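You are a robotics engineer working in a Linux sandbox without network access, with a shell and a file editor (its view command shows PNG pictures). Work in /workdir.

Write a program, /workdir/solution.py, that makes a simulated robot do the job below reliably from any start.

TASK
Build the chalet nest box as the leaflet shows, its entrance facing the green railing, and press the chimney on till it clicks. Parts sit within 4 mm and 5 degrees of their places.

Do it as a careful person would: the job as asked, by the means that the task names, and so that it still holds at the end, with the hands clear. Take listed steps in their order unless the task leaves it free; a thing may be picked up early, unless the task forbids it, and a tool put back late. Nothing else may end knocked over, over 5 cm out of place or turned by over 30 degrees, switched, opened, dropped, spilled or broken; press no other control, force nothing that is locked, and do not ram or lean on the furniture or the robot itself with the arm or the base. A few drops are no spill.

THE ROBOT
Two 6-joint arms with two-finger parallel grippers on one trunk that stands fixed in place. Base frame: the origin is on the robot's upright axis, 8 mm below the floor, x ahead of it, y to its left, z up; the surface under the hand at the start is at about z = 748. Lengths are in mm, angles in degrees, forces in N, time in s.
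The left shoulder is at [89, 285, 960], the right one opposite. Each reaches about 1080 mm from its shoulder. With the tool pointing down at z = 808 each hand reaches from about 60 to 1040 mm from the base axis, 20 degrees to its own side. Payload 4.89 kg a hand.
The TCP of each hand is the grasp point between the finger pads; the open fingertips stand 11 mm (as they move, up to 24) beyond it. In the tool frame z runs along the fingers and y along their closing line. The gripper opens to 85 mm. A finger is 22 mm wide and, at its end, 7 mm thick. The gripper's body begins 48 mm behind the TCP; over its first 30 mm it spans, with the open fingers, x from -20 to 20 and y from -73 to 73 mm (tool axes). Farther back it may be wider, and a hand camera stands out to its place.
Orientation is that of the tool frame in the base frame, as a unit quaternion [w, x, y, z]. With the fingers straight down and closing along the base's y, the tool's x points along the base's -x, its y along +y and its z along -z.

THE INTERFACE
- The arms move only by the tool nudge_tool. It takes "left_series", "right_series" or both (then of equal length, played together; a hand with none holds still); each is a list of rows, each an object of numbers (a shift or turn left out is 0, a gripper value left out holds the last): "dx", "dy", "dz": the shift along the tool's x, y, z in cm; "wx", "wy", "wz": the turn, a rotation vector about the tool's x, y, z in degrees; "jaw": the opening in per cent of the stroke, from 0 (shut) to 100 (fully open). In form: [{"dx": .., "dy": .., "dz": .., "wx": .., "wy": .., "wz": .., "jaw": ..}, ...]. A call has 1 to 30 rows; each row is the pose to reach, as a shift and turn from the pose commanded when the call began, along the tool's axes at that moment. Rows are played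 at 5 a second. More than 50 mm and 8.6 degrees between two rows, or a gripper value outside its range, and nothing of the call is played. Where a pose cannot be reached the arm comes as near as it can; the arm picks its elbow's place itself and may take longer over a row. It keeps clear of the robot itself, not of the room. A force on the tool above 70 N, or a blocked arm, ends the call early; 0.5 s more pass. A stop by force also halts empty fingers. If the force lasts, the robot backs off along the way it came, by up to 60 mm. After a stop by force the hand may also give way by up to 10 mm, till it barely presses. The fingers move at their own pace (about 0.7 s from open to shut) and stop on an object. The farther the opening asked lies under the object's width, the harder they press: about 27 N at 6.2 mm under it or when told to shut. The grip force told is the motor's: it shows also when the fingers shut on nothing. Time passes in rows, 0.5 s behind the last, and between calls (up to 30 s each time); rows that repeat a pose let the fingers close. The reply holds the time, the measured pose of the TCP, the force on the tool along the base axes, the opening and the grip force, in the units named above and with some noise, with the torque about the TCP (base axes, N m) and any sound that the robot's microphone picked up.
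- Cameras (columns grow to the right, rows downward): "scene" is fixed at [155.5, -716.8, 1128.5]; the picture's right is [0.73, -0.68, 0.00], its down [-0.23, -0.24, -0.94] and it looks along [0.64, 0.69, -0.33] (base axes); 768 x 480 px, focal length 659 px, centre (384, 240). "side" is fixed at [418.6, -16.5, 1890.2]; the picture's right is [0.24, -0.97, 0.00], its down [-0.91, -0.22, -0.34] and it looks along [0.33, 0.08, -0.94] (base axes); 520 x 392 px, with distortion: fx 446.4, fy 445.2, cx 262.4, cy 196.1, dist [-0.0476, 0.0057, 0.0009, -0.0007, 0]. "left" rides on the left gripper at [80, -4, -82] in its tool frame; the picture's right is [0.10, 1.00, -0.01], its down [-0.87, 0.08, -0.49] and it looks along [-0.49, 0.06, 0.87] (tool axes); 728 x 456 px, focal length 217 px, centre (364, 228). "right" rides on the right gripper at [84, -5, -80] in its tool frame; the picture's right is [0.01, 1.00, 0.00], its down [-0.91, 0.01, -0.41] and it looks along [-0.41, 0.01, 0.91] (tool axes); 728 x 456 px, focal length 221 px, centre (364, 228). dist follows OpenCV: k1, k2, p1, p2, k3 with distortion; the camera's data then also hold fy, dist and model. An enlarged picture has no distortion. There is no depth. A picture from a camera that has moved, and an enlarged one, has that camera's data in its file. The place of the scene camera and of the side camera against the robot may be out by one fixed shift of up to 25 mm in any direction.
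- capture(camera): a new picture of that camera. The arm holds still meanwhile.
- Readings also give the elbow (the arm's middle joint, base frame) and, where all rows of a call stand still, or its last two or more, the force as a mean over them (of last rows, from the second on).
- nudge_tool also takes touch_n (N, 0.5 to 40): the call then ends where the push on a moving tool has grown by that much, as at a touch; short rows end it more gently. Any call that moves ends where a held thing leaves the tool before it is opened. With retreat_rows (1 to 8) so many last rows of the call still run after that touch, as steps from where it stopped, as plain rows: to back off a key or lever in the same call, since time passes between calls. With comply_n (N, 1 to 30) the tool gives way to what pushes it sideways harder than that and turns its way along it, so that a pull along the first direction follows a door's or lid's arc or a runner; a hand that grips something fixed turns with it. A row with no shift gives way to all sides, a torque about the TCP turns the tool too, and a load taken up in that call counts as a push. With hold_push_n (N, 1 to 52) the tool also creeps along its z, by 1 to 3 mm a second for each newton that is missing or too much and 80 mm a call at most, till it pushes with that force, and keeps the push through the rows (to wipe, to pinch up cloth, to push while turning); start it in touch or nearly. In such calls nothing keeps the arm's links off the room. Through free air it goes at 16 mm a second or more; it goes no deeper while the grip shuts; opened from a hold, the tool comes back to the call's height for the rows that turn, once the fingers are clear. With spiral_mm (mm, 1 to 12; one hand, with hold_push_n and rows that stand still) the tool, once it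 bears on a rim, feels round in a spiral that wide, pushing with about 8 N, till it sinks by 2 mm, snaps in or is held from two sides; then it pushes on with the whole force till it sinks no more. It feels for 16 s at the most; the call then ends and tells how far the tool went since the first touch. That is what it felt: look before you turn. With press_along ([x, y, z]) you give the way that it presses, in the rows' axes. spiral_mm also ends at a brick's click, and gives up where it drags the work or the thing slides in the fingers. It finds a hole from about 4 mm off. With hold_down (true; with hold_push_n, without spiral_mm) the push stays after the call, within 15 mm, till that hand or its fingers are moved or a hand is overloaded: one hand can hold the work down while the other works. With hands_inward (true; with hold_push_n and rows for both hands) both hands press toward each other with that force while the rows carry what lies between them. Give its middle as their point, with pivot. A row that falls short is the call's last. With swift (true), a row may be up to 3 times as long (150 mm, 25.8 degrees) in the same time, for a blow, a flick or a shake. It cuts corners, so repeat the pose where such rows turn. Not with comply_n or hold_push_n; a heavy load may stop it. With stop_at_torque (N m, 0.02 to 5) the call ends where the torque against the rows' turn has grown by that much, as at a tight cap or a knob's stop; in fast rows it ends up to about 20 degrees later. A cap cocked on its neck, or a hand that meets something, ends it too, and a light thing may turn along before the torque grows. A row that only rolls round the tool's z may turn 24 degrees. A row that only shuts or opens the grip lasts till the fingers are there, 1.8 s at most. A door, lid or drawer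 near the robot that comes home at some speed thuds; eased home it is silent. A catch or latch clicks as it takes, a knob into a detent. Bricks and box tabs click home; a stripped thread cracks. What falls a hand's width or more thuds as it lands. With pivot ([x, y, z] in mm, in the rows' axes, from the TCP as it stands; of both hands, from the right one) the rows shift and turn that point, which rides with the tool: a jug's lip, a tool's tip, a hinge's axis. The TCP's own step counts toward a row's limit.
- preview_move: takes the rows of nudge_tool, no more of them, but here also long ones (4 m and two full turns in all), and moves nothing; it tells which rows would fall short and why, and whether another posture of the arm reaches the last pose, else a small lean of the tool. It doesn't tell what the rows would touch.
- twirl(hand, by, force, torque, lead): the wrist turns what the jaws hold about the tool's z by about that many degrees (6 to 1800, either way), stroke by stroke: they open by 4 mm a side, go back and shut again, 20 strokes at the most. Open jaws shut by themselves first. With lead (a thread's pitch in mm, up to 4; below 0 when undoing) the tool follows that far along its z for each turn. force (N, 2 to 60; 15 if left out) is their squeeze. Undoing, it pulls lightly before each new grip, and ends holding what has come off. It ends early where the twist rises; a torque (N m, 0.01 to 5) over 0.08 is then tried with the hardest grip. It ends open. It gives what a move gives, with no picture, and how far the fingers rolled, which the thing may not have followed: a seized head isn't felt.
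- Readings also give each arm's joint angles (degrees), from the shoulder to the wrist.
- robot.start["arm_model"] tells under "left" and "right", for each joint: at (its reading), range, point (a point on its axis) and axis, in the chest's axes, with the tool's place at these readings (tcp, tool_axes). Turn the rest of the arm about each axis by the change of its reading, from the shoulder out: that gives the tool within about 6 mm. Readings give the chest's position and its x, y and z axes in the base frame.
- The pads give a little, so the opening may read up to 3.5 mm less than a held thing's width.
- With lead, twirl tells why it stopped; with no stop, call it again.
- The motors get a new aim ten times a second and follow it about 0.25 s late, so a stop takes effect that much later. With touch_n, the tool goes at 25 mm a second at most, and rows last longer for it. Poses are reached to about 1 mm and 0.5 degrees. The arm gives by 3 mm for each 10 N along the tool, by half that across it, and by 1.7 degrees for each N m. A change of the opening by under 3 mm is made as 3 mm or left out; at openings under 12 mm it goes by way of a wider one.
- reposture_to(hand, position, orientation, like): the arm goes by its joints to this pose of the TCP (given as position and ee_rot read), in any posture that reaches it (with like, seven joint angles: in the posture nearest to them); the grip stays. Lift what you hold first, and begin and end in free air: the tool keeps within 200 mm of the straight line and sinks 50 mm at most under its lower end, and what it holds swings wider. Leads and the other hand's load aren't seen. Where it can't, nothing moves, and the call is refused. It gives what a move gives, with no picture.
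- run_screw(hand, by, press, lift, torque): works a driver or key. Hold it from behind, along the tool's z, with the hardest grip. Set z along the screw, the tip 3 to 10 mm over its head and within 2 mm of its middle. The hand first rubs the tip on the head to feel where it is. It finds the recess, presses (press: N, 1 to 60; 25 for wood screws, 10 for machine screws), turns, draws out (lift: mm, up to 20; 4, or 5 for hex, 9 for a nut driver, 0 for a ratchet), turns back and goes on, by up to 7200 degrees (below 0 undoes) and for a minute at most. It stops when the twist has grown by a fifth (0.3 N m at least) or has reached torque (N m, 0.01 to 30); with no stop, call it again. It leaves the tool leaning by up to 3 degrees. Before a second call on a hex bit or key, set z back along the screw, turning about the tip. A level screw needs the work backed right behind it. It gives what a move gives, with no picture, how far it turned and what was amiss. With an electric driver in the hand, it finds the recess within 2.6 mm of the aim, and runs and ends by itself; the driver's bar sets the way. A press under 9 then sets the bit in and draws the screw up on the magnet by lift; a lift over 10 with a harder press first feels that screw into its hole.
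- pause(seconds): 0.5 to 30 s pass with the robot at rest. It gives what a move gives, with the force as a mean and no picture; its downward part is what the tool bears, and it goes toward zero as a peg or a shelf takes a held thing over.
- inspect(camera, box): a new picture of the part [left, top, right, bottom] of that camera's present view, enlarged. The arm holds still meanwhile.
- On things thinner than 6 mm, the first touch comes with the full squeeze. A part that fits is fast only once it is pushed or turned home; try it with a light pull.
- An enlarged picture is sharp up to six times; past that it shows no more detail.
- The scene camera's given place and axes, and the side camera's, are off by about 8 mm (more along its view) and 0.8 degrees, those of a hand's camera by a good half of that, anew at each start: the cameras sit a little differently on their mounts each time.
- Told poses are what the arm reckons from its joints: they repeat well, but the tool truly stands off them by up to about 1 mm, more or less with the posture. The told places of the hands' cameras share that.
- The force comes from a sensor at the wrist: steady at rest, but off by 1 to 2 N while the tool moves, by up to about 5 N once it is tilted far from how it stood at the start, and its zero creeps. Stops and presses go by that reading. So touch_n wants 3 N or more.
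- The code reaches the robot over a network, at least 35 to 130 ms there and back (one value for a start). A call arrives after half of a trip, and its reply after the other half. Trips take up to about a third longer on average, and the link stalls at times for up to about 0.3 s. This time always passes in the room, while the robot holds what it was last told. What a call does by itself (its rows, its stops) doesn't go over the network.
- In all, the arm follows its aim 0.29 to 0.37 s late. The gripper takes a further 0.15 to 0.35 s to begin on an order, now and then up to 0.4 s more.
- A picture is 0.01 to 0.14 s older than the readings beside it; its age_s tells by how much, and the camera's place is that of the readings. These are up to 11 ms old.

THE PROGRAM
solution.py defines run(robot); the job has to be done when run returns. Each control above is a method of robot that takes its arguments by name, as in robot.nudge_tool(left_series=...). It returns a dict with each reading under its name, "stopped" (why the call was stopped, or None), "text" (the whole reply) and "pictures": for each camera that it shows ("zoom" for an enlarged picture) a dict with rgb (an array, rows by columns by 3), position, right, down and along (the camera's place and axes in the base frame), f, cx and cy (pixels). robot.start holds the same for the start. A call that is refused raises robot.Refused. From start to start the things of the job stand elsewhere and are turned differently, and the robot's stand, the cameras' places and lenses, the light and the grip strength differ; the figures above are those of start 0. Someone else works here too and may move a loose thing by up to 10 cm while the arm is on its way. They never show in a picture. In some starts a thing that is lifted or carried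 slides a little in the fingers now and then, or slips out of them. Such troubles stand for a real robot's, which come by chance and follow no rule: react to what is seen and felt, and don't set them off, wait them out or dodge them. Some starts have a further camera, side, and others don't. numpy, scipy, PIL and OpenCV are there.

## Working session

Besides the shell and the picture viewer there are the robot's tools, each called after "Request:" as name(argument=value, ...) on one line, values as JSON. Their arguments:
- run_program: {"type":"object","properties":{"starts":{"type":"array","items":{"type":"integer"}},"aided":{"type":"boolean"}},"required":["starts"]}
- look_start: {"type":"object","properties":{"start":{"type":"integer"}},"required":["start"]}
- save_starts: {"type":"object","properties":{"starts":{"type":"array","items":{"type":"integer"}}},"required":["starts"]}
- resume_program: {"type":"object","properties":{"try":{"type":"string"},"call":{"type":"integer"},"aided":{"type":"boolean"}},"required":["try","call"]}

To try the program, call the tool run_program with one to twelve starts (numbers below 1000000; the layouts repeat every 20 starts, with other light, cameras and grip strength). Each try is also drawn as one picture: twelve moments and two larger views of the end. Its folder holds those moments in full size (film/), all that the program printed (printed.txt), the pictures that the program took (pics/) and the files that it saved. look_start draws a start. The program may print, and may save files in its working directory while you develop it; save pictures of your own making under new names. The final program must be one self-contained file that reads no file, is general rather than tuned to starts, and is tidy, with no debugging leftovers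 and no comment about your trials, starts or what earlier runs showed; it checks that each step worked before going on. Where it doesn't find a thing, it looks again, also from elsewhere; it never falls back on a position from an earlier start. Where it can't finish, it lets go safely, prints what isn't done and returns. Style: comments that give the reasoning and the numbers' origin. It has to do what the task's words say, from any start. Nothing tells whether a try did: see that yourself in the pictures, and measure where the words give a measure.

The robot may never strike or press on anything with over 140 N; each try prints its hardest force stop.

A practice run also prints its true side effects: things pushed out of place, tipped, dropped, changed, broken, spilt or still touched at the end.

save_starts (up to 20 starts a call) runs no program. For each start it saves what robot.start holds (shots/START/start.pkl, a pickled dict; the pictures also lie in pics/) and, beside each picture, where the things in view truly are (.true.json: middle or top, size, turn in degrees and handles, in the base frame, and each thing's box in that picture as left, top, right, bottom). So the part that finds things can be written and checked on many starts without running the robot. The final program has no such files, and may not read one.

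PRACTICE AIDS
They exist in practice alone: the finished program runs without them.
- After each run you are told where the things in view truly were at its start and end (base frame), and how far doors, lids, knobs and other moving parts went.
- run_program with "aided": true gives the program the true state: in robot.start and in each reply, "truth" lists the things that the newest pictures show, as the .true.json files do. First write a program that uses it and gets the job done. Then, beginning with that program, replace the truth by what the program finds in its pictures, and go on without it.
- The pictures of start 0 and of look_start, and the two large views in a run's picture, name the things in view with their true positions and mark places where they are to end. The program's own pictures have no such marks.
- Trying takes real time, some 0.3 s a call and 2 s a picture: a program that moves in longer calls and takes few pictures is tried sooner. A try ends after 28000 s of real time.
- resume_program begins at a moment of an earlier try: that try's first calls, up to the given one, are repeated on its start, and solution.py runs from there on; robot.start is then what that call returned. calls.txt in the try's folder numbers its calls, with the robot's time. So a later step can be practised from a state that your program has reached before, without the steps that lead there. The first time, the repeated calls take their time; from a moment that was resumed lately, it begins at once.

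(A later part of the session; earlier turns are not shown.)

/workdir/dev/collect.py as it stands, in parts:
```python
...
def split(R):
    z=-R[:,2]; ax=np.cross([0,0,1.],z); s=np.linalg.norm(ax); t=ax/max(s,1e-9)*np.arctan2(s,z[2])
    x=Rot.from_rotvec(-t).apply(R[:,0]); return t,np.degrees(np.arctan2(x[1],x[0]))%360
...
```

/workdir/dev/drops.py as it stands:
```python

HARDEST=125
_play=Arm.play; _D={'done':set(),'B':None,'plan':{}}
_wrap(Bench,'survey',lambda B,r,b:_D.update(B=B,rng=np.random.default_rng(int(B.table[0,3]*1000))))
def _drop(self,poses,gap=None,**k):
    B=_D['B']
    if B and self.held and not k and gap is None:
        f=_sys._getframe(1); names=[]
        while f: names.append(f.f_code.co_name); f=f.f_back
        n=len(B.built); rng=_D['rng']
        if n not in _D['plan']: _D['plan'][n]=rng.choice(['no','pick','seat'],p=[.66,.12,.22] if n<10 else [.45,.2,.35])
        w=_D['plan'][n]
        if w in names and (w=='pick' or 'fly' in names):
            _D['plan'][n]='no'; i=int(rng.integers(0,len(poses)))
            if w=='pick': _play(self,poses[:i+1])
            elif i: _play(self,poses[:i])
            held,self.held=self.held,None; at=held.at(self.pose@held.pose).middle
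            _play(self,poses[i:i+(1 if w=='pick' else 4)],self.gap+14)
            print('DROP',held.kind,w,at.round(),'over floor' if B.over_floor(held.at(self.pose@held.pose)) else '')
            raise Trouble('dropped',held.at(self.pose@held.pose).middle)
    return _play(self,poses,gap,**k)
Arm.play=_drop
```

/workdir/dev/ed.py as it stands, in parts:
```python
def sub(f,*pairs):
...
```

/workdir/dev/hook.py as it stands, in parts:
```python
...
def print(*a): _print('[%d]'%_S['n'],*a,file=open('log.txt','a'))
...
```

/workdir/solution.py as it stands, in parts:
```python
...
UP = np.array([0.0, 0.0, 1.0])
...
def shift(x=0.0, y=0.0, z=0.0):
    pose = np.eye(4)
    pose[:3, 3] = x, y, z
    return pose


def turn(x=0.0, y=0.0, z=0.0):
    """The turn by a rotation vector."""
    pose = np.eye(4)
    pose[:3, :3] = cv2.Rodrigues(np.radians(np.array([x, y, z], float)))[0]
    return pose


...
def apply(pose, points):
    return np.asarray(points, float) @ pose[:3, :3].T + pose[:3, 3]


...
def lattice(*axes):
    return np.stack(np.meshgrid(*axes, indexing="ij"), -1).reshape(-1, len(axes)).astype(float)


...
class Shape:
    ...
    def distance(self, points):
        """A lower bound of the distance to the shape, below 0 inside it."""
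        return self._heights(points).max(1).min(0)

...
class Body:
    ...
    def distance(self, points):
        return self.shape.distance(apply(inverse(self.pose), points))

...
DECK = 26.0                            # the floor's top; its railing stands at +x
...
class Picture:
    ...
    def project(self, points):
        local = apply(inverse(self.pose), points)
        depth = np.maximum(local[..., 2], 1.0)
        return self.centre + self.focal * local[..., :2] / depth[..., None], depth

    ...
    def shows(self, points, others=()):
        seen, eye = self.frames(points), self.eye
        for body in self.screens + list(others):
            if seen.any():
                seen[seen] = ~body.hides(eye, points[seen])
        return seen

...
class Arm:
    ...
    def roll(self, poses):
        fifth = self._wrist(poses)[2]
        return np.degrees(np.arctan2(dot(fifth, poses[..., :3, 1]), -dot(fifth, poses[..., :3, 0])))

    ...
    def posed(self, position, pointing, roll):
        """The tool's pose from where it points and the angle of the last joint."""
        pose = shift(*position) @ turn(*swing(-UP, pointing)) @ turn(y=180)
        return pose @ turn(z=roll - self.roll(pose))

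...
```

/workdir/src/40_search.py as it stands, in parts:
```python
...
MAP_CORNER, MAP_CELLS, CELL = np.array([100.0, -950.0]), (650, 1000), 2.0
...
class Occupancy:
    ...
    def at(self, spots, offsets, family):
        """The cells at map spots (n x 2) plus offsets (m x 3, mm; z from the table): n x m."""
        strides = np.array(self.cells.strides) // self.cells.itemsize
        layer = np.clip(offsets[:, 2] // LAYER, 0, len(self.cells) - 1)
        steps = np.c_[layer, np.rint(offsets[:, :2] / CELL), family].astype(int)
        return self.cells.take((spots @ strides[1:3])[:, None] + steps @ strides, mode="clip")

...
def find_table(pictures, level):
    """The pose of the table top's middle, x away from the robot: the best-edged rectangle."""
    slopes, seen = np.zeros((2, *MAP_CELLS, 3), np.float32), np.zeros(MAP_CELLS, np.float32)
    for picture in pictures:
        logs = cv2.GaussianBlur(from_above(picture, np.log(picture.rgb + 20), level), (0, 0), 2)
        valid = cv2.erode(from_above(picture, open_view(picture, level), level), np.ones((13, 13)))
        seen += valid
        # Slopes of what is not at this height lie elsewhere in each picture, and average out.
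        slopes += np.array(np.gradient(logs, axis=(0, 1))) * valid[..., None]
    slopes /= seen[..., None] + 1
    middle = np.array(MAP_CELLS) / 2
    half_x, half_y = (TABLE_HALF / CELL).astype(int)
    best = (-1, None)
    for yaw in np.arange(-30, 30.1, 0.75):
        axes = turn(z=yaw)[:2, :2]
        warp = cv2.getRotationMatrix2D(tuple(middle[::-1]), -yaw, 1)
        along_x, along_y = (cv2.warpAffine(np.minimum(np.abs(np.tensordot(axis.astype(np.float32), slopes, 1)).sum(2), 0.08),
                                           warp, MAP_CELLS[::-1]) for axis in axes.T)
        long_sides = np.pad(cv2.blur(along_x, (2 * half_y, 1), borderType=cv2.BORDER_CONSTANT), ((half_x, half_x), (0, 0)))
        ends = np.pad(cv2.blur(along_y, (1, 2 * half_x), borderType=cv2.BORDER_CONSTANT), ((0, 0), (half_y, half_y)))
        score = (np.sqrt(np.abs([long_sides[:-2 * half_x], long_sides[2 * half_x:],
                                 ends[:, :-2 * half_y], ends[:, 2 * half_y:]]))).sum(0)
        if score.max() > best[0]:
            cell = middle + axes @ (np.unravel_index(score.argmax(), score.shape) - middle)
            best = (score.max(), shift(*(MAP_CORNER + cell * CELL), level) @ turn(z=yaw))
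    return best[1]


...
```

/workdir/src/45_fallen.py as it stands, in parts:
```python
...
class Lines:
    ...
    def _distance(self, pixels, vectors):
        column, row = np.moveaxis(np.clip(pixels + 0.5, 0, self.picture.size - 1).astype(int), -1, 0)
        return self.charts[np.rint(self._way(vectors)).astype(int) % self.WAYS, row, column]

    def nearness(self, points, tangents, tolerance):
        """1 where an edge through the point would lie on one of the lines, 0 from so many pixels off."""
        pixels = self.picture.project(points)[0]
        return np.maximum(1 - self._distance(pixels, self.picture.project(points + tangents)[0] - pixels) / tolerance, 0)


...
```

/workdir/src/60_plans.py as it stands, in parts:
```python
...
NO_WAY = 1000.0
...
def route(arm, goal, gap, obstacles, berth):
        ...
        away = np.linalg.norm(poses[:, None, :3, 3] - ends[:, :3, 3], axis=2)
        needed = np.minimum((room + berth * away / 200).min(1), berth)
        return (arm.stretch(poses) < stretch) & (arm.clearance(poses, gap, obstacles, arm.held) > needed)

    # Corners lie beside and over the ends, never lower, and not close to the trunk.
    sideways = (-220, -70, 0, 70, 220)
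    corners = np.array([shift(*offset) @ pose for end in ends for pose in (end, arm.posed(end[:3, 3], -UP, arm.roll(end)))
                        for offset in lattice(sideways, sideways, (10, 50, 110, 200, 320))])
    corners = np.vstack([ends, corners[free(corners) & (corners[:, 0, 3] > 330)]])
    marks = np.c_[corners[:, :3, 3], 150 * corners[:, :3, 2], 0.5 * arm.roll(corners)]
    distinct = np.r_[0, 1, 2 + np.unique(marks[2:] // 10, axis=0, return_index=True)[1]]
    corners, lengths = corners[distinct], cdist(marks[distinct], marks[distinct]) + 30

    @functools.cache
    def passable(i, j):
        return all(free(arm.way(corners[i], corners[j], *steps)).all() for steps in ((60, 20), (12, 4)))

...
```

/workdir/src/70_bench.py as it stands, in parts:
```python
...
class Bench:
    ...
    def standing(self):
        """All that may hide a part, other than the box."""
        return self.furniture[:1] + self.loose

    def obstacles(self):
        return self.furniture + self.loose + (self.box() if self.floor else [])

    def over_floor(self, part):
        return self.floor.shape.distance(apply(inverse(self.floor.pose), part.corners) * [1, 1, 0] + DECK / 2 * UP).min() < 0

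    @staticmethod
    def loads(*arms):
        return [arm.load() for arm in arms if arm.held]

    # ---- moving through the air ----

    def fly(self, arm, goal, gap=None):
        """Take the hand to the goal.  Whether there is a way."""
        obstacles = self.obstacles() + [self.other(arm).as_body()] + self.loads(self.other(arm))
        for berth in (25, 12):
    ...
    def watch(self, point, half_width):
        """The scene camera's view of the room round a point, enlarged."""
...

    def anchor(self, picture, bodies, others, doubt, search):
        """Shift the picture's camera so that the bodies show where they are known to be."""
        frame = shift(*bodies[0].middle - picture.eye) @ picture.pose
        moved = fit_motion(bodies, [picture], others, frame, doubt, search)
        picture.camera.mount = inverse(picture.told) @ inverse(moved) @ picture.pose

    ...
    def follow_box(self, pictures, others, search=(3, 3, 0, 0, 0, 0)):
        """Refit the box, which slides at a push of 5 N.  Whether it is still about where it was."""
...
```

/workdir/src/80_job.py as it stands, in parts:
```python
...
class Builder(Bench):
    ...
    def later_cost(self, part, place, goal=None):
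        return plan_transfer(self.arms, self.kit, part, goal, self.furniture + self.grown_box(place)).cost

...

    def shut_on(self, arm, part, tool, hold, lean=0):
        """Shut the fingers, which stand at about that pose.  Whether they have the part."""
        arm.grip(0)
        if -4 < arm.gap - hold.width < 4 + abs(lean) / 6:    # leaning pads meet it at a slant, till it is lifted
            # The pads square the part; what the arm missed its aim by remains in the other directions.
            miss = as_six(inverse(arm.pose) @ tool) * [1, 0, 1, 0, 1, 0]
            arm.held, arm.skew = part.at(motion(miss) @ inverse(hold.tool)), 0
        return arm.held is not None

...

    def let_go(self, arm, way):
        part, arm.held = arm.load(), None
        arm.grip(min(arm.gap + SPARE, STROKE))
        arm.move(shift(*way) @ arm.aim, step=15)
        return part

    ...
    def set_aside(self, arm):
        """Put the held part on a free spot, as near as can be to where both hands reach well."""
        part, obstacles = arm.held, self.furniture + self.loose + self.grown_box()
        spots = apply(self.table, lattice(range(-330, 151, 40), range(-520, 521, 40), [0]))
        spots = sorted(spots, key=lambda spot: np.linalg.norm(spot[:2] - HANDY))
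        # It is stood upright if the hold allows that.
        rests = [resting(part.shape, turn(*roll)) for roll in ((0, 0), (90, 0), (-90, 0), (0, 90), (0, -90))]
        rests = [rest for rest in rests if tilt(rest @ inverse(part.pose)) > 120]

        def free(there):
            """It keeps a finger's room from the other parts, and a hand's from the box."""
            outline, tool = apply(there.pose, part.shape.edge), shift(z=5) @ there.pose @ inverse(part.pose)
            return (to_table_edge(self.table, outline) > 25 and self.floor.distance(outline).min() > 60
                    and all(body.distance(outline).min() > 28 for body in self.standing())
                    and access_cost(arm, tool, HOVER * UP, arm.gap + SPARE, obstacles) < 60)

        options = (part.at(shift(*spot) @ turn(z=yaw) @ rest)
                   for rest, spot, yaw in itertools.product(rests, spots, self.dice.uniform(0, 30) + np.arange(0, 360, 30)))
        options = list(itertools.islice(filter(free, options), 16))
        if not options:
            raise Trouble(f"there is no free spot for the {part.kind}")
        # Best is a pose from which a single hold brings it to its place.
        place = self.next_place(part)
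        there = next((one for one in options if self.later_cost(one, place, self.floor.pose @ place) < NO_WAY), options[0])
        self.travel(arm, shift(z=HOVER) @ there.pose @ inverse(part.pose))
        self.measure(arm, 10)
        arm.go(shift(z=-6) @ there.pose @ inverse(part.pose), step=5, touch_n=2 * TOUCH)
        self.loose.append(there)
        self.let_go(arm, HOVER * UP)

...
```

```bash
cd /workdir && cat dev/build.sh && cat > src/00_head.py <<'E'
"""Build the chalet nest box as its leaflet shows, and press its chimney on till it clicks.

The hand cameras first look over the table from many sides.  These pictures calibrate the
cameras and tell the table's height, the kit's size and the place of every part.  Each part is
then taken, measured in the fingers against the box, lowered into its joint by feel, and looked
at in its place.  Whatever goes wrong - a part moved, slid or dropped - raises Trouble; the
robot then looks round that spot and goes on from what it sees.
"""
E
cat > dev/build.sh <<'E'
cd /workdir
python - <<'P'
import glob
t=[open(f).read().strip('\n') for f in sorted(glob.glob('src/*.py'))]
open('dev/sol.py','w').write(t[0]+'\n\n'+'\n\n\n'.join(t[1:])+'\n')
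P
cat dev/sol.py dev/hook.py > solution.py
E
sh dev/build.sh; cat > dev/lint.py <<'E'
import ast,re,collections
s=open('/workdir/dev/sol.py').read(); t=ast.parse(s)
for i,l in enumerate(s.split('\n'),1):
    if len(l)>120 or l!=l.rstrip(): print(i,len(l),l)
w=collections.Counter(n.id if isinstance(n,ast.Name) else n.attr for n in ast.walk(t) if isinstance(n,(ast.Name,ast.Attribute)) and isinstance(n.ctx,ast.Load))
for n in ast.walk(t):
    name=n.name if isinstance(n,(ast.FunctionDef,ast.ClassDef)) else n.id if isinstance(n,ast.Name) else n.attr if isinstance(n,ast.Attribute) else (n.asname or n.name) if isinstance(n,ast.alias) else None
    if name and not w[name] and name not in('_','__init__','run'): print('unused',name,n.lineno)
    if isinstance(n,ast.FunctionDef):
        used={m.id for m in ast.walk(n) if isinstance(m,ast.Name) and isinstance(m.ctx,ast.Load)}
        for a in [a.arg for a in n.args.args]+[m.id for m in ast.walk(n) if isinstance(m,ast.Name) and isinstance(m.ctx,ast.Store)]:
            if a not in used and a!='_': print('unused local',a,n.name)
print(len(s.split('\n')),'lines',re.findall(r'\n\n\n\n',s))
E
python dev/lint.py
```

```text
cd /workdir; cat src/*.py > dev/sol.py; cat dev/sol.py dev/hook.py > solution.py
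954 128     for search in ((0, 10, 10, 30, 0, 0), (0, 0, 10, 0, 12, 0), (0, 10, 0, 0, 0, 12), (20, 3, 3, 0, 0, 0), (0, 4, 4, 16, 0, 0)):
1043 125         along_x, along_y = (cv2.warpAffine(np.minimum(np.abs(np.tensordot(axis.astype(np.float32), slopes, 1)).sum(2), 0.08),
1045 123         long_sides = np.pad(cv2.blur(along_x, (2 * half_y, 1), borderType=cv2.BORDER_CONSTANT), ((half_x, half_x), (0, 0)))
1125 121         return np.maximum(1 - self._distance(pixels, self.picture.project(points + tangents)[0] - pixels) / tolerance, 0)
1642 122     corners = np.array([shift(*offset) @ pose for end in ends for pose in (end, arm.posed(end[:3, 3], -UP, arm.roll(end)))
1704 125         return self.floor.shape.distance(apply(inverse(self.floor.pose), part.corners) * [1, 1, 0] + DECK / 2 * UP).min() < 0
1880 125         if np.mean([view.shows(self.floor.corners) for view in views]) > 0.5 and not self.follow_box(views, self.standing()):
1986 122         costs += [[self.later_cost(part, one, self.floor.pose @ one) for part in parts] for one in later[:len(parts) - 1]]
2113 124                    for rest, spot, yaw in itertools.product(rests, spots, self.dice.uniform(0, 30) + np.arange(0, 360, 30)))
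2119 123         there = next((one for one in options if self.later_cost(one, place, self.floor.pose @ place) < NO_WAY), options[0])
2130 121         side = self.watch((point + self.floor.middle) / 2, max(210, np.linalg.norm(point - self.floor.middle) / 2 + 130))
unused local self anchor
unused local self shut_on
unused local self let_go
2354 lines []
```

```bash
cd /workdir && python - <<'E'
import sys; sys.path.insert(0,'dev')
from ed import sub
sub('40_search.py','''(0, 10, 0, 0, 0, 12), (20, 3, 3, 0, 0, 0), (0, 4, 4, 16, 0, 0)):''','''(0, 10, 0, 0, 0, 12),
                   (20, 3, 3, 0, 0, 0), (0, 4, 4, 16, 0, 0)):''',
('        along_x, along_y = (cv2.warpAffine','        score = (np.sqrt'),'''        steepness = np.minimum(np.abs(np.tensordot(axes.T.astype(np.float32), slopes, 1)).sum(3), 0.08)
        long_sides, ends = (cv2.blur(cv2.warpAffine(image, warp, MAP_CELLS[::-1]), size, borderType=cv2.BORDER_CONSTANT)
                            for image, size in zip(steepness, ((2 * half_y, 1), (1, 2 * half_x))))
        long_sides, ends = np.pad(long_sides, ((half_x, half_x), (0, 0))), np.pad(ends, ((0, 0), (half_y, half_y)))
''')
sub('45_fallen.py','''        pixels = self.picture.project(points)[0]
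        return np.maximum(1 - self._distance(pixels, self.picture.project(points + tangents)[0] - pixels) / tolerance, 0)''',
'''        pixels, ahead = self.picture.project(points)[0], self.picture.project(points + tangents)[0]
        return np.maximum(1 - self._distance(pixels, ahead - pixels) / tolerance, 0)''')
sub('60_plans.py',('    corners = np.array([shift(*offset) @ pose','    corners = np.vstack([ends'),
'''    offsets = lattice(sideways, sideways, (10, 50, 110, 200, 320))
    corners = np.array([shift(*offset) @ pose for end in ends
                        for pose in (end, arm.posed(end[:3, 3], -UP, arm.roll(end))) for offset in offsets])
''')
sub('70_bench.py','''        return self.floor.shape.distance(apply(inverse(self.floor.pose), part.corners) * [1, 1, 0] + DECK / 2 * UP).min() < 0''',
'''        return self.floor.distance(part.corners * [1, 1, 0] + (self.floor.pose[2, 3] + DECK / 2) * UP).min() < 0''',
'''        if np.mean([view.shows(self.floor.corners) for view in views]) > 0.5 and not self.follow_box(views, self.standing()):''',
'''        in_view = np.mean([view.shows(self.floor.corners) for view in views]) > 0.5
        if in_view and not self.follow_box(views, self.standing()):''',
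'''    def anchor(self, picture,''','''    @staticmethod
    def anchor(picture,''')
sub('80_job.py','''self.floor.pose @ one) for part in parts] for one in later[:len(parts) - 1]]''','''self.floor.pose @ one) for part in parts]
                  for one in later[:len(parts) - 1]]''',
('        options = (part.at(shift(*spot)','        options = list(itertools.islice'),'''        yaws = self.dice.uniform(0, 30) + np.arange(0, 360, 30)
        options = (part.at(shift(*spot) @ turn(z=yaw) @ rest) for rest in rests for spot in spots for yaw in yaws)
''',
'''        there = next((one for one in options if self.later_cost(one, place, self.floor.pose @ place) < NO_WAY), options[0])''',
'''        handy = (one for one in options if self.later_cost(one, place, self.floor.pose @ place) < NO_WAY)
        there = next(handy, options[0])''',
'''        side = self.watch((point + self.floor.middle) / 2, max(210, np.linalg.norm(point - self.floor.middle) / 2 + 130))''',
'''        half_way = (point - self.floor.middle) / 2
        side = self.watch(point - half_way, max(210, np.linalg.norm(half_way) + 130))''',
'''    def shut_on(self, arm,''','''    @staticmethod
    def shut_on(arm,''',
'''    def let_go(self, arm,''','''    @staticmethod
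    def let_go(arm,''')
E
sh dev/build.sh; python dev/lint.py; cat dev/drops.py >> solution.py; cat dev/sm.py
```

```text
2363 lines []
import os,sys,glob,re,numpy as np
for d in sorted([x for a in sys.argv[1:] for x in glob.glob('runs/'+(a.replace('_','_start') if '_' in a else a+'_*'))],key=lambda d:(d[5:8],int(d.split('start')[1]))):
    try: L=open(d+'/log.txt').read().split('\n')
    except OSError: print(d,'no log'); continue
    g=lambda p:[float(m) for l in L for m in re.findall(p,l)] or [9]
    print('==',d[5:],'scale',g(r'scale (\S+)')[0],'min sight %.2f meas %.2f box %.2f conf %.2f'%(min(g(r'sight True (\S+)')),min(g(r'meas.*sup (\S+)')),min(g(r'box (0\S+)')),min(g(r'confirm (\S+)'))),'downs',sum(' down [' in l for l in L),'maxcost %d'%max(g(r'cost (\d+)')),'snap'*sum('snap' in l for l in L),'BUILT'*any('is built' in l for l in L))
    last=''; O=[]
    for l in L:
        l=re.sub(r' +',' ',l).replace('array','').replace('np.float64','').replace('; going on from there','').replace('[ ','[').replace('(','').replace(')','').replace("'",'')
        if 'PICK' in l:
            l=last=l.split(' gap')[0].replace(' pitch -0','').replace(' lean 0','')
            if float(re.search(r'cost (\d+)',l)[1])<200: continue
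        elif ' down [' in l:
            z=float(l.split('down [')[1].split()[2])
            if z<2.2: continue
            if O and ' rim ' in O[-1] and not last: O[-1]+=' %.0f'%z; continue
            l=l.split()[0]+' '+' '.join(last.split()[2:4])+' rim %.0f'%z; last=''
        elif not l or re.search(r'sight True|] dropped|missing \[\] new \[\] gone \[\]|picked d|meas floor|survey.*missing \[\]|PRESS_CH|END cpu|is built|heard: snap\]',l) or ('confirm' in l and 'NOT' not in l): continue
        if last and last!=l: O.append(last)
        last=''
        if not O or O[-1].split()[1:]!=l.split()[1:]: O.append(l[:200])
    for l in O if len(O)<int(os.environ.get('N',24)) else O[:int(os.environ.get('N',24))-6]+['...']+O[-4:]: print('  ',l)
```

Request:
run_program(starts=[200,202,203,205,207,211,216,219], aided=true)

```text
start 200: the program ran to its end; ended at 1286 s after 796 calls; force stops 0; side effects: none; picture: runs/037_start200/film.png
truly, at the start (base frame, mm): nest box floor middle [713.0, 55.0, 773.0], turned -113.0 degrees; long log middle [769.0, 200.0, 767.0], turned -10.0 degrees; long log middle [898.0, 6.0, 767.0], turned -108.0 degrees; short log middle [749.0, -88.0, 767.0], turned -21.0 degrees; short log middle [600.0, -129.0, 767.0], turned -115.0 degrees; long log middle [958.0, 197.0, 767.0], turned -91.0 degrees; long log middle [815.0, 452.0, 767.0], turned 162.0 degrees; short log middle [730.0, -174.0, 767.0], turned -39.0 degrees; short log middle [877.0, -219.0, 767.0], turned -99.0 degrees; long log middle [866.0, 347.0, 767.0], turned -5.0 degrees; long log middle [1037.0, 402.0, 767.0], turned 165.0 degrees; entrance gable middle [826.0, -201.0, 777.0], turned -111.0 degrees; plain gable middle [852.0, 299.0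, 777.0], turned -8.0 degrees; ridge beam middle [849.0, -332.0, 770.0], turned 0.0 degrees; roof board middle [768.0, 576.0, 759.0], turned 78.0 degrees; roof board middle [609.0, -357.0, 759.0], turned -121.0 degrees
truly, at the end (base frame, mm): nest box floor middle [713.0, 55.0, 773.0], turned -113.0 degrees; long log middle [748.0, 99.0, 793.0], turned -23.0 degrees; long log middle [748.0, 99.0, 832.0], turned 157.0 degrees; short log middle [788.0, 23.0, 852.0], turned -113.0 degrees; short log middle [789.0, 23.0, 812.0], turned -113.0 degrees; long log middle [706.0, 0.0, 871.0], turned 157.0 degrees; long log middle [706.0, 0.0, 793.0], turned -23.0 degrees; short log middle [666.0, 75.0, 812.0], turned 67.0 degrees; short log middle [665.0, 76.0, 852.0], turned -113.0 degrees; long log middle [748.0, 99.0, 871.0], turned 157.0 degrees; long log middle [706.0, 0.0, 832.0], turned -23.0 degrees; entrance gable middle [665.0, 76.0, 901.0], turned -113.0 degrees; plain gable middle [789.0, 23.0, 901.0], turned -113.0 degrees; ridge beam middle [727.0, 49.0, 938.0], turned 157.0 degrees; roof board middle [752.0, 109.0, 904.0], turned 67.0 degrees; roof board middle [702.0, -9.0, 904.0], turned -113.0 degrees

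start 202: the program ran to its end; ended at 1505 s after 783 calls; force stops 0; side effects: none; picture: runs/037_start202/film.png
truly, at the start (base frame, mm): nest box floor middle [735.0, 60.0, 766.0], turned -94.0 degrees; long log middle [601.0, 86.0, 759.0], turned -100.0 degrees; long log middle [942.0, 237.0, 759.0], turned 81.0 degrees; short log middle [678.0, 265.0, 759.0], turned -25.0 degrees; short log middle [689.0, -134.0, 759.0], turned -23.0 degrees; long log middle [821.0, 300.0, 759.0], turned -28.0 degrees; long log middle [656.0, -260.0, 759.0], turned 167.0 degrees; short log middle [799.0, -185.0, 759.0], turned -106.0 degrees; short log middle [1069.0, 270.0, 759.0], turned -157.0 degrees; long log middle [790.0, 381.0, 759.0], turned 167.0 degrees; long log middle [831.0, -247.0, 759.0], turned 81.0 degrees; entrance gable middle [680.0, -175.0, 770.0], turned -23.0 degrees; plain gable middle [653.0, -68.0, 770.0], turned 4.0 degrees; ridge beam middle [817.0, 467.0, 762.0], turned -27.0 degrees; roof board middle [1016.0, 502.0, 750.0], turned -128.0 degrees; roof board middle [620.0, -380.0, 750.0], turned 93.0 degrees
truly, at the end (base frame, mm): nest box floor middle [735.0, 60.0, 766.0], turned -94.0 degrees; long log middle [754.0, 116.0, 828.0], turned -5.0 degrees; long log middle [746.0, 2.0, 828.0], turned -5.0 degrees; short log middle [679.0, 64.0, 849.0], turned -94.0 degrees; short log middle [821.0, 53.0, 849.0], turned -95.0 degrees; long log middle [754.0, 116.0, 869.0], turned 176.0 degrees; long log middle [746.0, 2.0, 786.0], turned 176.0 degrees; short log middle [680.0, 64.0, 807.0], turned -94.0 degrees; short log middle [821.0, 53.0, 807.0], turned 86.0 degrees; long log middle [746.0, 2.0, 869.0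], turned -4.0 degrees; long log middle [755.0, 116.0, 786.0], turned -4.0 degrees; entrance gable middle [680.0, 65.0, 901.0], turned 86.0 degrees; plain gable middle [821.0, 53.0, 901.0], turned -94.0 degrees; ridge beam middle [751.0, 59.0, 940.0], turned 175.0 degrees; roof board middle [755.0, 127.0, 904.0], turned 85.0 degrees; roof board middle [744.0, -8.0, 904.0], turned -95.0 degrees

start 203: the program ran to its end; ended at 1123 s after 714 calls; force stops 0; side effects: none; picture: runs/037_start203/film.png
truly, at the start (base frame, mm): nest box floor middle [745.0, 118.0, 772.0], turned -74.0 degrees; long log middle [849.0, -56.0, 766.0], turned -75.0 degrees; long log middle [900.0, -43.0, 766.0], turned -63.0 degrees; short log middle [590.0, 479.0, 766.0], turned -163.0 degrees; short log middle [562.0, 239.0, 766.0], turned -166.0 degrees; long log middle [683.0, 362.0, 766.0], turned 23.0 degrees; long log middle [695.0, -162.0, 766.0], turned 35.0 degrees; short log middle [799.0, 590.0, 766.0], turned -97.0 degrees; short log middle [929.0, -255.0, 766.0], turned 129.0 degrees; long log middle [714.0, -83.0, 766.0], turned 28.0 degrees; long log middle [627.0, 303.0, 766.0], turned 15.0 degrees; entrance gable middle [697.0, -28.0, 776.0], turned -174.0 degrees; plain gable middle [597.0, 434.0, 776.0], turned 25.0 degrees; ridge beam middle [800.0, 349.0, 768.0], turned -101.0 degrees; roof board middle [507.0, 596.0, 758.0], turned 122.0 degrees; roof board middle [684.0, -278.0, 758.0], turned -57.0 degrees
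truly, at the end (base frame, mm): nest box floor middle [781.0, 112.0, 772.0], turned -71.0 degrees; long log middle [812.0, 67.0, 866.0], turned -161.0 degrees; long log middle [779.0, 165.0, 828.0], turned -161.0 degrees; short log middle [735.0, 95.0, 847.0], turned 109.0 degrees; short log middle [734.0, 95.0, 809.0], turned 109.0 degrees; long log middle [812.0, 67.0, 791.0], turned 19.0 degrees; long log middle [812.0, 67.0, 828.0], turned 19.0 degrees; short log middle [856.0, 137.0, 809.0], turned 109.0 degrees; short log middle [856.0, 137.0, 847.0], turned 109.0 degrees; long log middle [779.0, 165.0, 866.0], turned 19.0 degrees; long log middle [779.0, 165.0, 791.0], turned 19.0 degrees; entrance gable middle [735.0, 96.0, 894.0], turned 109.0 degrees; plain gable middle [856.0, 137.0, 894.0], turned -71.0 degrees; ridge beam middle [795.0, 116.0, 930.0], turned 19.0 degrees; roof board middle [814.0, 58.0, 897.0], turned -71.0 degrees; roof board middle [775.0, 175.0, 897.0], turned 109.0 degrees

start 205: the program ran to its end; ended at 784 s after 422 calls; force stops 0; side effects: none; picture: runs/037_start205/film.png
truly, at the start (base frame, mm): nest box floor middle [768.0, 69.0, 764.0], turned -103.0 degrees; long log middle [630.0, -62.0, 758.0], turned -1.0 degrees; long log middle [751.0, 258.0, 758.0], turned 168.0 degrees; short log middle [665.0, 235.0, 758.0], turned -16.0 degrees; short log middle [819.0, 452.0, 758.0], turned -21.0 degrees; long log middle [933.0, 282.0, 758.0], turned -104.0 degrees; long log middle [616.0, -155.0, 758.0], turned 155.0 degrees; short log middle [709.0, 372.0, 758.0], turned 166.0 degrees; short log middle [987.0, 305.0, 758.0], turned -108.0 degrees; long log middle [723.0, 421.0, 758.0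], turned -15.0 degrees; long log middle [669.0, -107.0, 758.0], turned -8.0 degrees; entrance gable middle [837.0, -204.0, 768.0], turned 68.0 degrees; plain gable middle [786.0, -144.0, 768.0], turned 62.0 degrees; ridge beam middle [526.0, -203.0, 760.0], turned -39.0 degrees; roof board middle [800.0, 574.0, 748.0], turned 93.0 degrees; roof board middle [671.0, -409.0, 748.0], turned -12.0 degrees
truly, at the end (base frame, mm): nest box floor middle [768.0, 69.0, 764.0], turned -103.0 degrees; long log middle [630.0, -62.0, 758.0], turned -1.0 degrees; long log middle [798.0, 123.0, 786.0], turned 167.0 degrees; short log middle [679.0, 120.0, 786.0], turned -103.0 degrees; short log middle [856.0, 49.0, 807.0], turned -103.0 degrees; long log middle [798.0, 123.0, 829.0], turned 167.0 degrees; long log middle [770.0, 7.0, 829.0], turned 167.0 degrees; short log middle [713.0, 82.0, 807.0], turned 77.0 degrees; short log middle [1002.0, 289.0, 743.0], turned -112.0 degrees; long log middle [771.0, 7.0, 786.0], turned -13.0 degrees; long log middle [669.0, -107.0, 758.0], turned -8.0 degrees; entrance gable middle [837.0, -204.0, 768.0], turned 68.0 degrees; plain gable middle [786.0, -144.0, 768.0], turned 62.0 degrees; ridge beam middle [526.0, -203.0, 760.0], turned -39.0 degrees; roof board middle [800.0, 574.0, 748.0], turned 93.0 degrees; roof board middle [671.0, -409.0, 748.0], turned -12.0 degrees

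start 207: the program ran to its end; ended at 967 s after 612 calls; force stops 0; side effects: none; picture: runs/037_start207/film.png
truly, at the start (base frame, mm): nest box floor middle [674.0, 128.0, 765.0], turned -98.0 degrees; long log middle [556.0, 464.0, 759.0], turned -4.0 degrees; long log middle [626.0, 309.0, 759.0], turned 175.0 degrees; short log middle [657.0, 373.0, 759.0], turned 0.0 degrees; short log middle [659.0, 259.0, 759.0], turned -9.0 degrees; long log middle [886.0, 488.0, 759.0], turned -99.0 degrees; long log middle [743.0, 507.0, 759.0], turned 23.0 degrees; short log middle [816.0, -155.0, 759.0], turned 87.0 degrees; short log middle [732.0, -147.0, 759.0], turned -84.0 degrees; long log middle [816.0, 156.0, 759.0], turned -99.0 degrees; long log middle [574.0, -119.0, 759.0], turned 153.0 degrees; entrance gable middle [767.0, -124.0, 769.0], turned 96.0 degrees; plain gable middle [535.0, -41.0, 769.0], turned 158.0 degrees; ridge beam middle [817.0, 367.0, 761.0], turned -80.0 degrees; roof board middle [607.0, 627.0, 750.0], turned 97.0 degrees; roof board middle [673.0, -383.0, 750.0], turned 23.0 degrees
truly, at the end (base frame, mm): nest box floor middle [673.0, 129.0, 765.0], turned -98.0 degrees; long log middle [681.0, 73.0, 784.0], turned -8.0 degrees; long log middle [695.0, 179.0, 823.0], turned 172.0 degrees; short log middle [622.0, 135.0, 842.0], turned -98.0 degrees; short log middle [622.0, 136.0, 803.0], turned -98.0 degrees; long log middle [695.0, 179.0, 861.0], turned -8.0 degrees; long log middle [680.0, 74.0, 823.0], turned -8.0 degrees; short log middle [753.0, 117.0, 803.0], turned 82.0 degrees; short log middle [753.0, 118.0, 842.0], turned -98.0 degrees; long log middle [695.0, 179.0, 784.0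], turned -8.0 degrees; long log middle [681.0, 74.0, 861.0], turned 172.0 degrees; entrance gable middle [623.0, 136.0, 890.0], turned 82.0 degrees; plain gable middle [753.0, 118.0, 890.0], turned 82.0 degrees; ridge beam middle [688.0, 127.0, 927.0], turned -8.0 degrees; roof board middle [697.0, 190.0, 893.0], turned 82.0 degrees; roof board middle [679.0, 64.0, 893.0], turned -98.0 degrees

start 211: the program ran to its end; ended at 963 s after 607 calls; force stops 0; side effects: none; picture: runs/037_start211/film.png
truly, at the start (base frame, mm): nest box floor middle [734.0, 41.0, 771.0], turned 7.0 degrees; long log middle [544.0, 11.0, 765.0], turned 56.0 degrees; long log middle [660.0, 230.0, 765.0], turned 5.0 degrees; short log middle [642.0, 433.0, 765.0], turned 178.0 degrees; short log middle [787.0, 282.0, 765.0], turned 88.0 degrees; long log middle [633.0, 269.0, 765.0], turned 7.0 degrees; long log middle [792.0, -200.0, 765.0], turned -72.0 degrees; short log middle [889.0, -195.0, 765.0], turned -79.0 degrees; short log middle [617.0, -257.0, 765.0], turned -9.0 degrees; long log middle [653.0, 377.0, 765.0], turned -4.0 degrees; long log middle [1033.0, -180.0, 765.0], turned 16.0 degrees; entrance gable middle [839.0, -163.0, 775.0], turned -72.0 degrees; plain gable middle [620.0, 172.0, 775.0], turned 19.0 degrees; ridge beam middle [575.0, 315.0, 767.0], turned 6.0 degrees; roof board middle [616.0, 537.0, 755.0], turned -98.0 degrees; roof board middle [666.0, -399.0, 755.0], turned 105.0 degrees
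truly, at the end (base frame, mm): nest box floor middle [734.0, 41.0, 771.0], turned 7.0 degrees; long log middle [675.0, 50.0, 792.0], turned -83.0 degrees; long log middle [675.0, 50.0, 875.0], turned 97.0 degrees; short log middle [723.0, 128.0, 813.0], turned -173.0 degrees; short log middle [741.0, -14.0, 854.0], turned -173.0 degrees; long log middle [789.0, 64.0, 792.0], turned -83.0 degrees; long log middle [675.0, 50.0, 834.0], turned -83.0 degrees; short log middle [723.0, 127.0, 855.0], turned -173.0 degrees; short log middle [741.0, -14.0, 813.0], turned 7.0 degrees; long log middle [789.0, 63.0, 834.0], turned -83.0 degrees; long log middle [789.0, 63.0, 875.0], turned 97.0 degrees; entrance gable middle [741.0, -14.0, 907.0], turned -174.0 degrees; plain gable middle [723.0, 127.0, 907.0], turned 6.0 degrees; ridge beam middle [732.0, 56.0, 947.0], turned -83.0 degrees; roof board middle [664.0, 48.0, 910.0], turned -173.0 degrees; roof board middle [800.0, 64.0, 910.0], turned 7.0 degrees

start 216: the program ran to its end; ended at 1147 s after 691 calls; force stops 0; side effects: none; picture: runs/037_start216/film.png
truly, at the start (base frame, mm): nest box floor middle [695.0, -21.0, 762.0], turned -103.0 degrees; long log middle [740.0, 93.0, 756.0], turned -9.0 degrees; long log middle [840.0, -75.0, 756.0], turned 89.0 degrees; short log middle [692.0, -165.0, 756.0], turned -22.0 degrees; short log middle [905.0, 207.0, 756.0], turned 99.0 degrees; long log middle [645.0, -328.0, 756.0], turned 6.0 degrees; long log middle [855.0, 208.0, 756.0], turned -89.0 degrees; short log middle [712.0, 162.0, 756.0], turned -12.0 degrees; short log middle [719.0, 197.0, 756.0], turned -10.0 degrees; long log middle [791.0, -263.0, 756.0], turned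 -96.0 degrees; long log middle [682.0, -406.0, 756.0], turned 157.0 degrees; entrance gable middle [824.0, -305.0, 766.0], turned 82.0 degrees; plain gable middle [739.0, 321.0, 766.0], turned -34.0 degrees; ridge beam middle [613.0, -236.0, 758.0], turned -24.0 degrees; roof board middle [872.0, 428.0, 747.0], turned -79.0 degrees; roof board middle [853.0, -494.0, 747.0], turned 135.0 degrees
truly, at the end (base frame, mm): nest box floor middle [695.0, -21.0, 762.0], turned -103.0 degrees; long log middle [721.0, 28.0, 858.0], turned 167.0 degrees; long log middle [697.0, -76.0, 820.0], turned -13.0 degrees; short log middle [773.0, -40.0, 800.0], turned 77.0 degrees; short log middle [645.0, -10.0, 800.0], turned -103.0 degrees; long log middle [722.0, 27.0, 781.0], turned 167.0 degrees; long log middle [721.0, 27.0, 820.0], turned -13.0 degrees; short log middle [773.0, -39.0, 839.0], turned 77.0 degrees; short log middle [645.0, -10.0, 839.0], turned -103.0 degrees; long log middle [697.0, -76.0, 858.0], turned 167.0 degrees; long log middle [697.0, -76.0, 781.0], turned 167.0 degrees; entrance gable middle [645.0, -9.0, 887.0], turned -103.0 degrees; plain gable middle [773.0, -39.0, 887.0], turned 77.0 degrees; ridge beam middle [710.0, -24.0, 924.0], turned 167.0 degrees; roof board middle [723.0, 38.0, 890.0], turned 77.0 degrees; roof board middle [695.0, -85.0, 890.0], turned -103.0 degrees

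start 219: the program ran to its end; ended at 1176 s after 701 calls; force stops 0; side effects: nb ridge was dropped, not set down; nb long3 was dropped, not set down; nb roof1 was dropped, not set down; nb short2 was dropped, not set down; picture: runs/037_start219/film.png
truly, at the start (base frame, mm): nest box floor middle [620.0, -85.0, 769.0], turned -179.0 degrees; long log middle [855.0, 242.0, 762.0], turned 52.0 degrees; long log middle [646.0, -278.0, 762.0], turned 2.0 degrees; short log middle [689.0, 66.0, 762.0], turned 175.0 degrees; short log middle [790.0, -215.0, 762.0], turned -96.0 degrees; long log middle [855.0, -223.0, 762.0], turned -101.0 degrees; long log middle [660.0, -243.0, 762.0], turned -176.0 degrees; short log middle [613.0, 219.0, 762.0], turned 13.0 degrees; short log middle [623.0, 165.0, 762.0], turned -168.0 degrees; long log middle [620.0, -316.0, 762.0], turned -3.0 degrees; long log middle [684.0, 280.0, 762.0], turned -12.0 degrees; entrance gable middle [640.0, 109.0, 773.0], turned -4.0 degrees; plain gable middle [954.0, -504.0, 773.0], turned -20.0 degrees; ridge beam middle [850.0, -7.0, 765.0], turned -103.0 degrees; roof board middle [700.0, 423.0, 753.0], turned 7.0 degrees; roof board middle [576.0, -475.0, 753.0], turned 148.0 degrees
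truly, at the end (base frame, mm): nest box floor middle [627.0, -95.0, 769.0], turned 177.0 degrees; long log middle [568.0, -108.0, 832.0], turned 87.0 degrees; long log middle [567.0, -108.0, 873.0], turned 87.0 degrees; short log middle [629.0, -40.0, 811.0], turned 177.0 degrees; short log middle [622.0, -182.0, 811.0], turned 177.0 degrees; long log middle [568.0, -108.0, 790.0], turned -93.0 degrees; long log middle [682.0, -114.0, 873.0], turned 87.0 degrees; short log middle [621.0, -183.0, 853.0], turned -3.0 degrees; short log middle [629.0, -40.0, 853.0], turned 177.0 degrees; long log middle [683.0, -114.0, 832.0], turned 87.0 degrees; long log middle [683.0, -115.0, 790.0], turned -93.0 degrees; entrance gable middle [628.0, -40.0, 905.0], turned 177.0 degrees; plain gable middle [622.0, -182.0, 905.0], turned -3.0 degrees; ridge beam middle [625.0, -111.0, 945.0], turned 88.0 degrees; roof board middle [557.0, -107.0, 908.0], turned 178.0 degrees; roof board middle [693.0, -114.0, 908.0], turned -2.0 degrees
```

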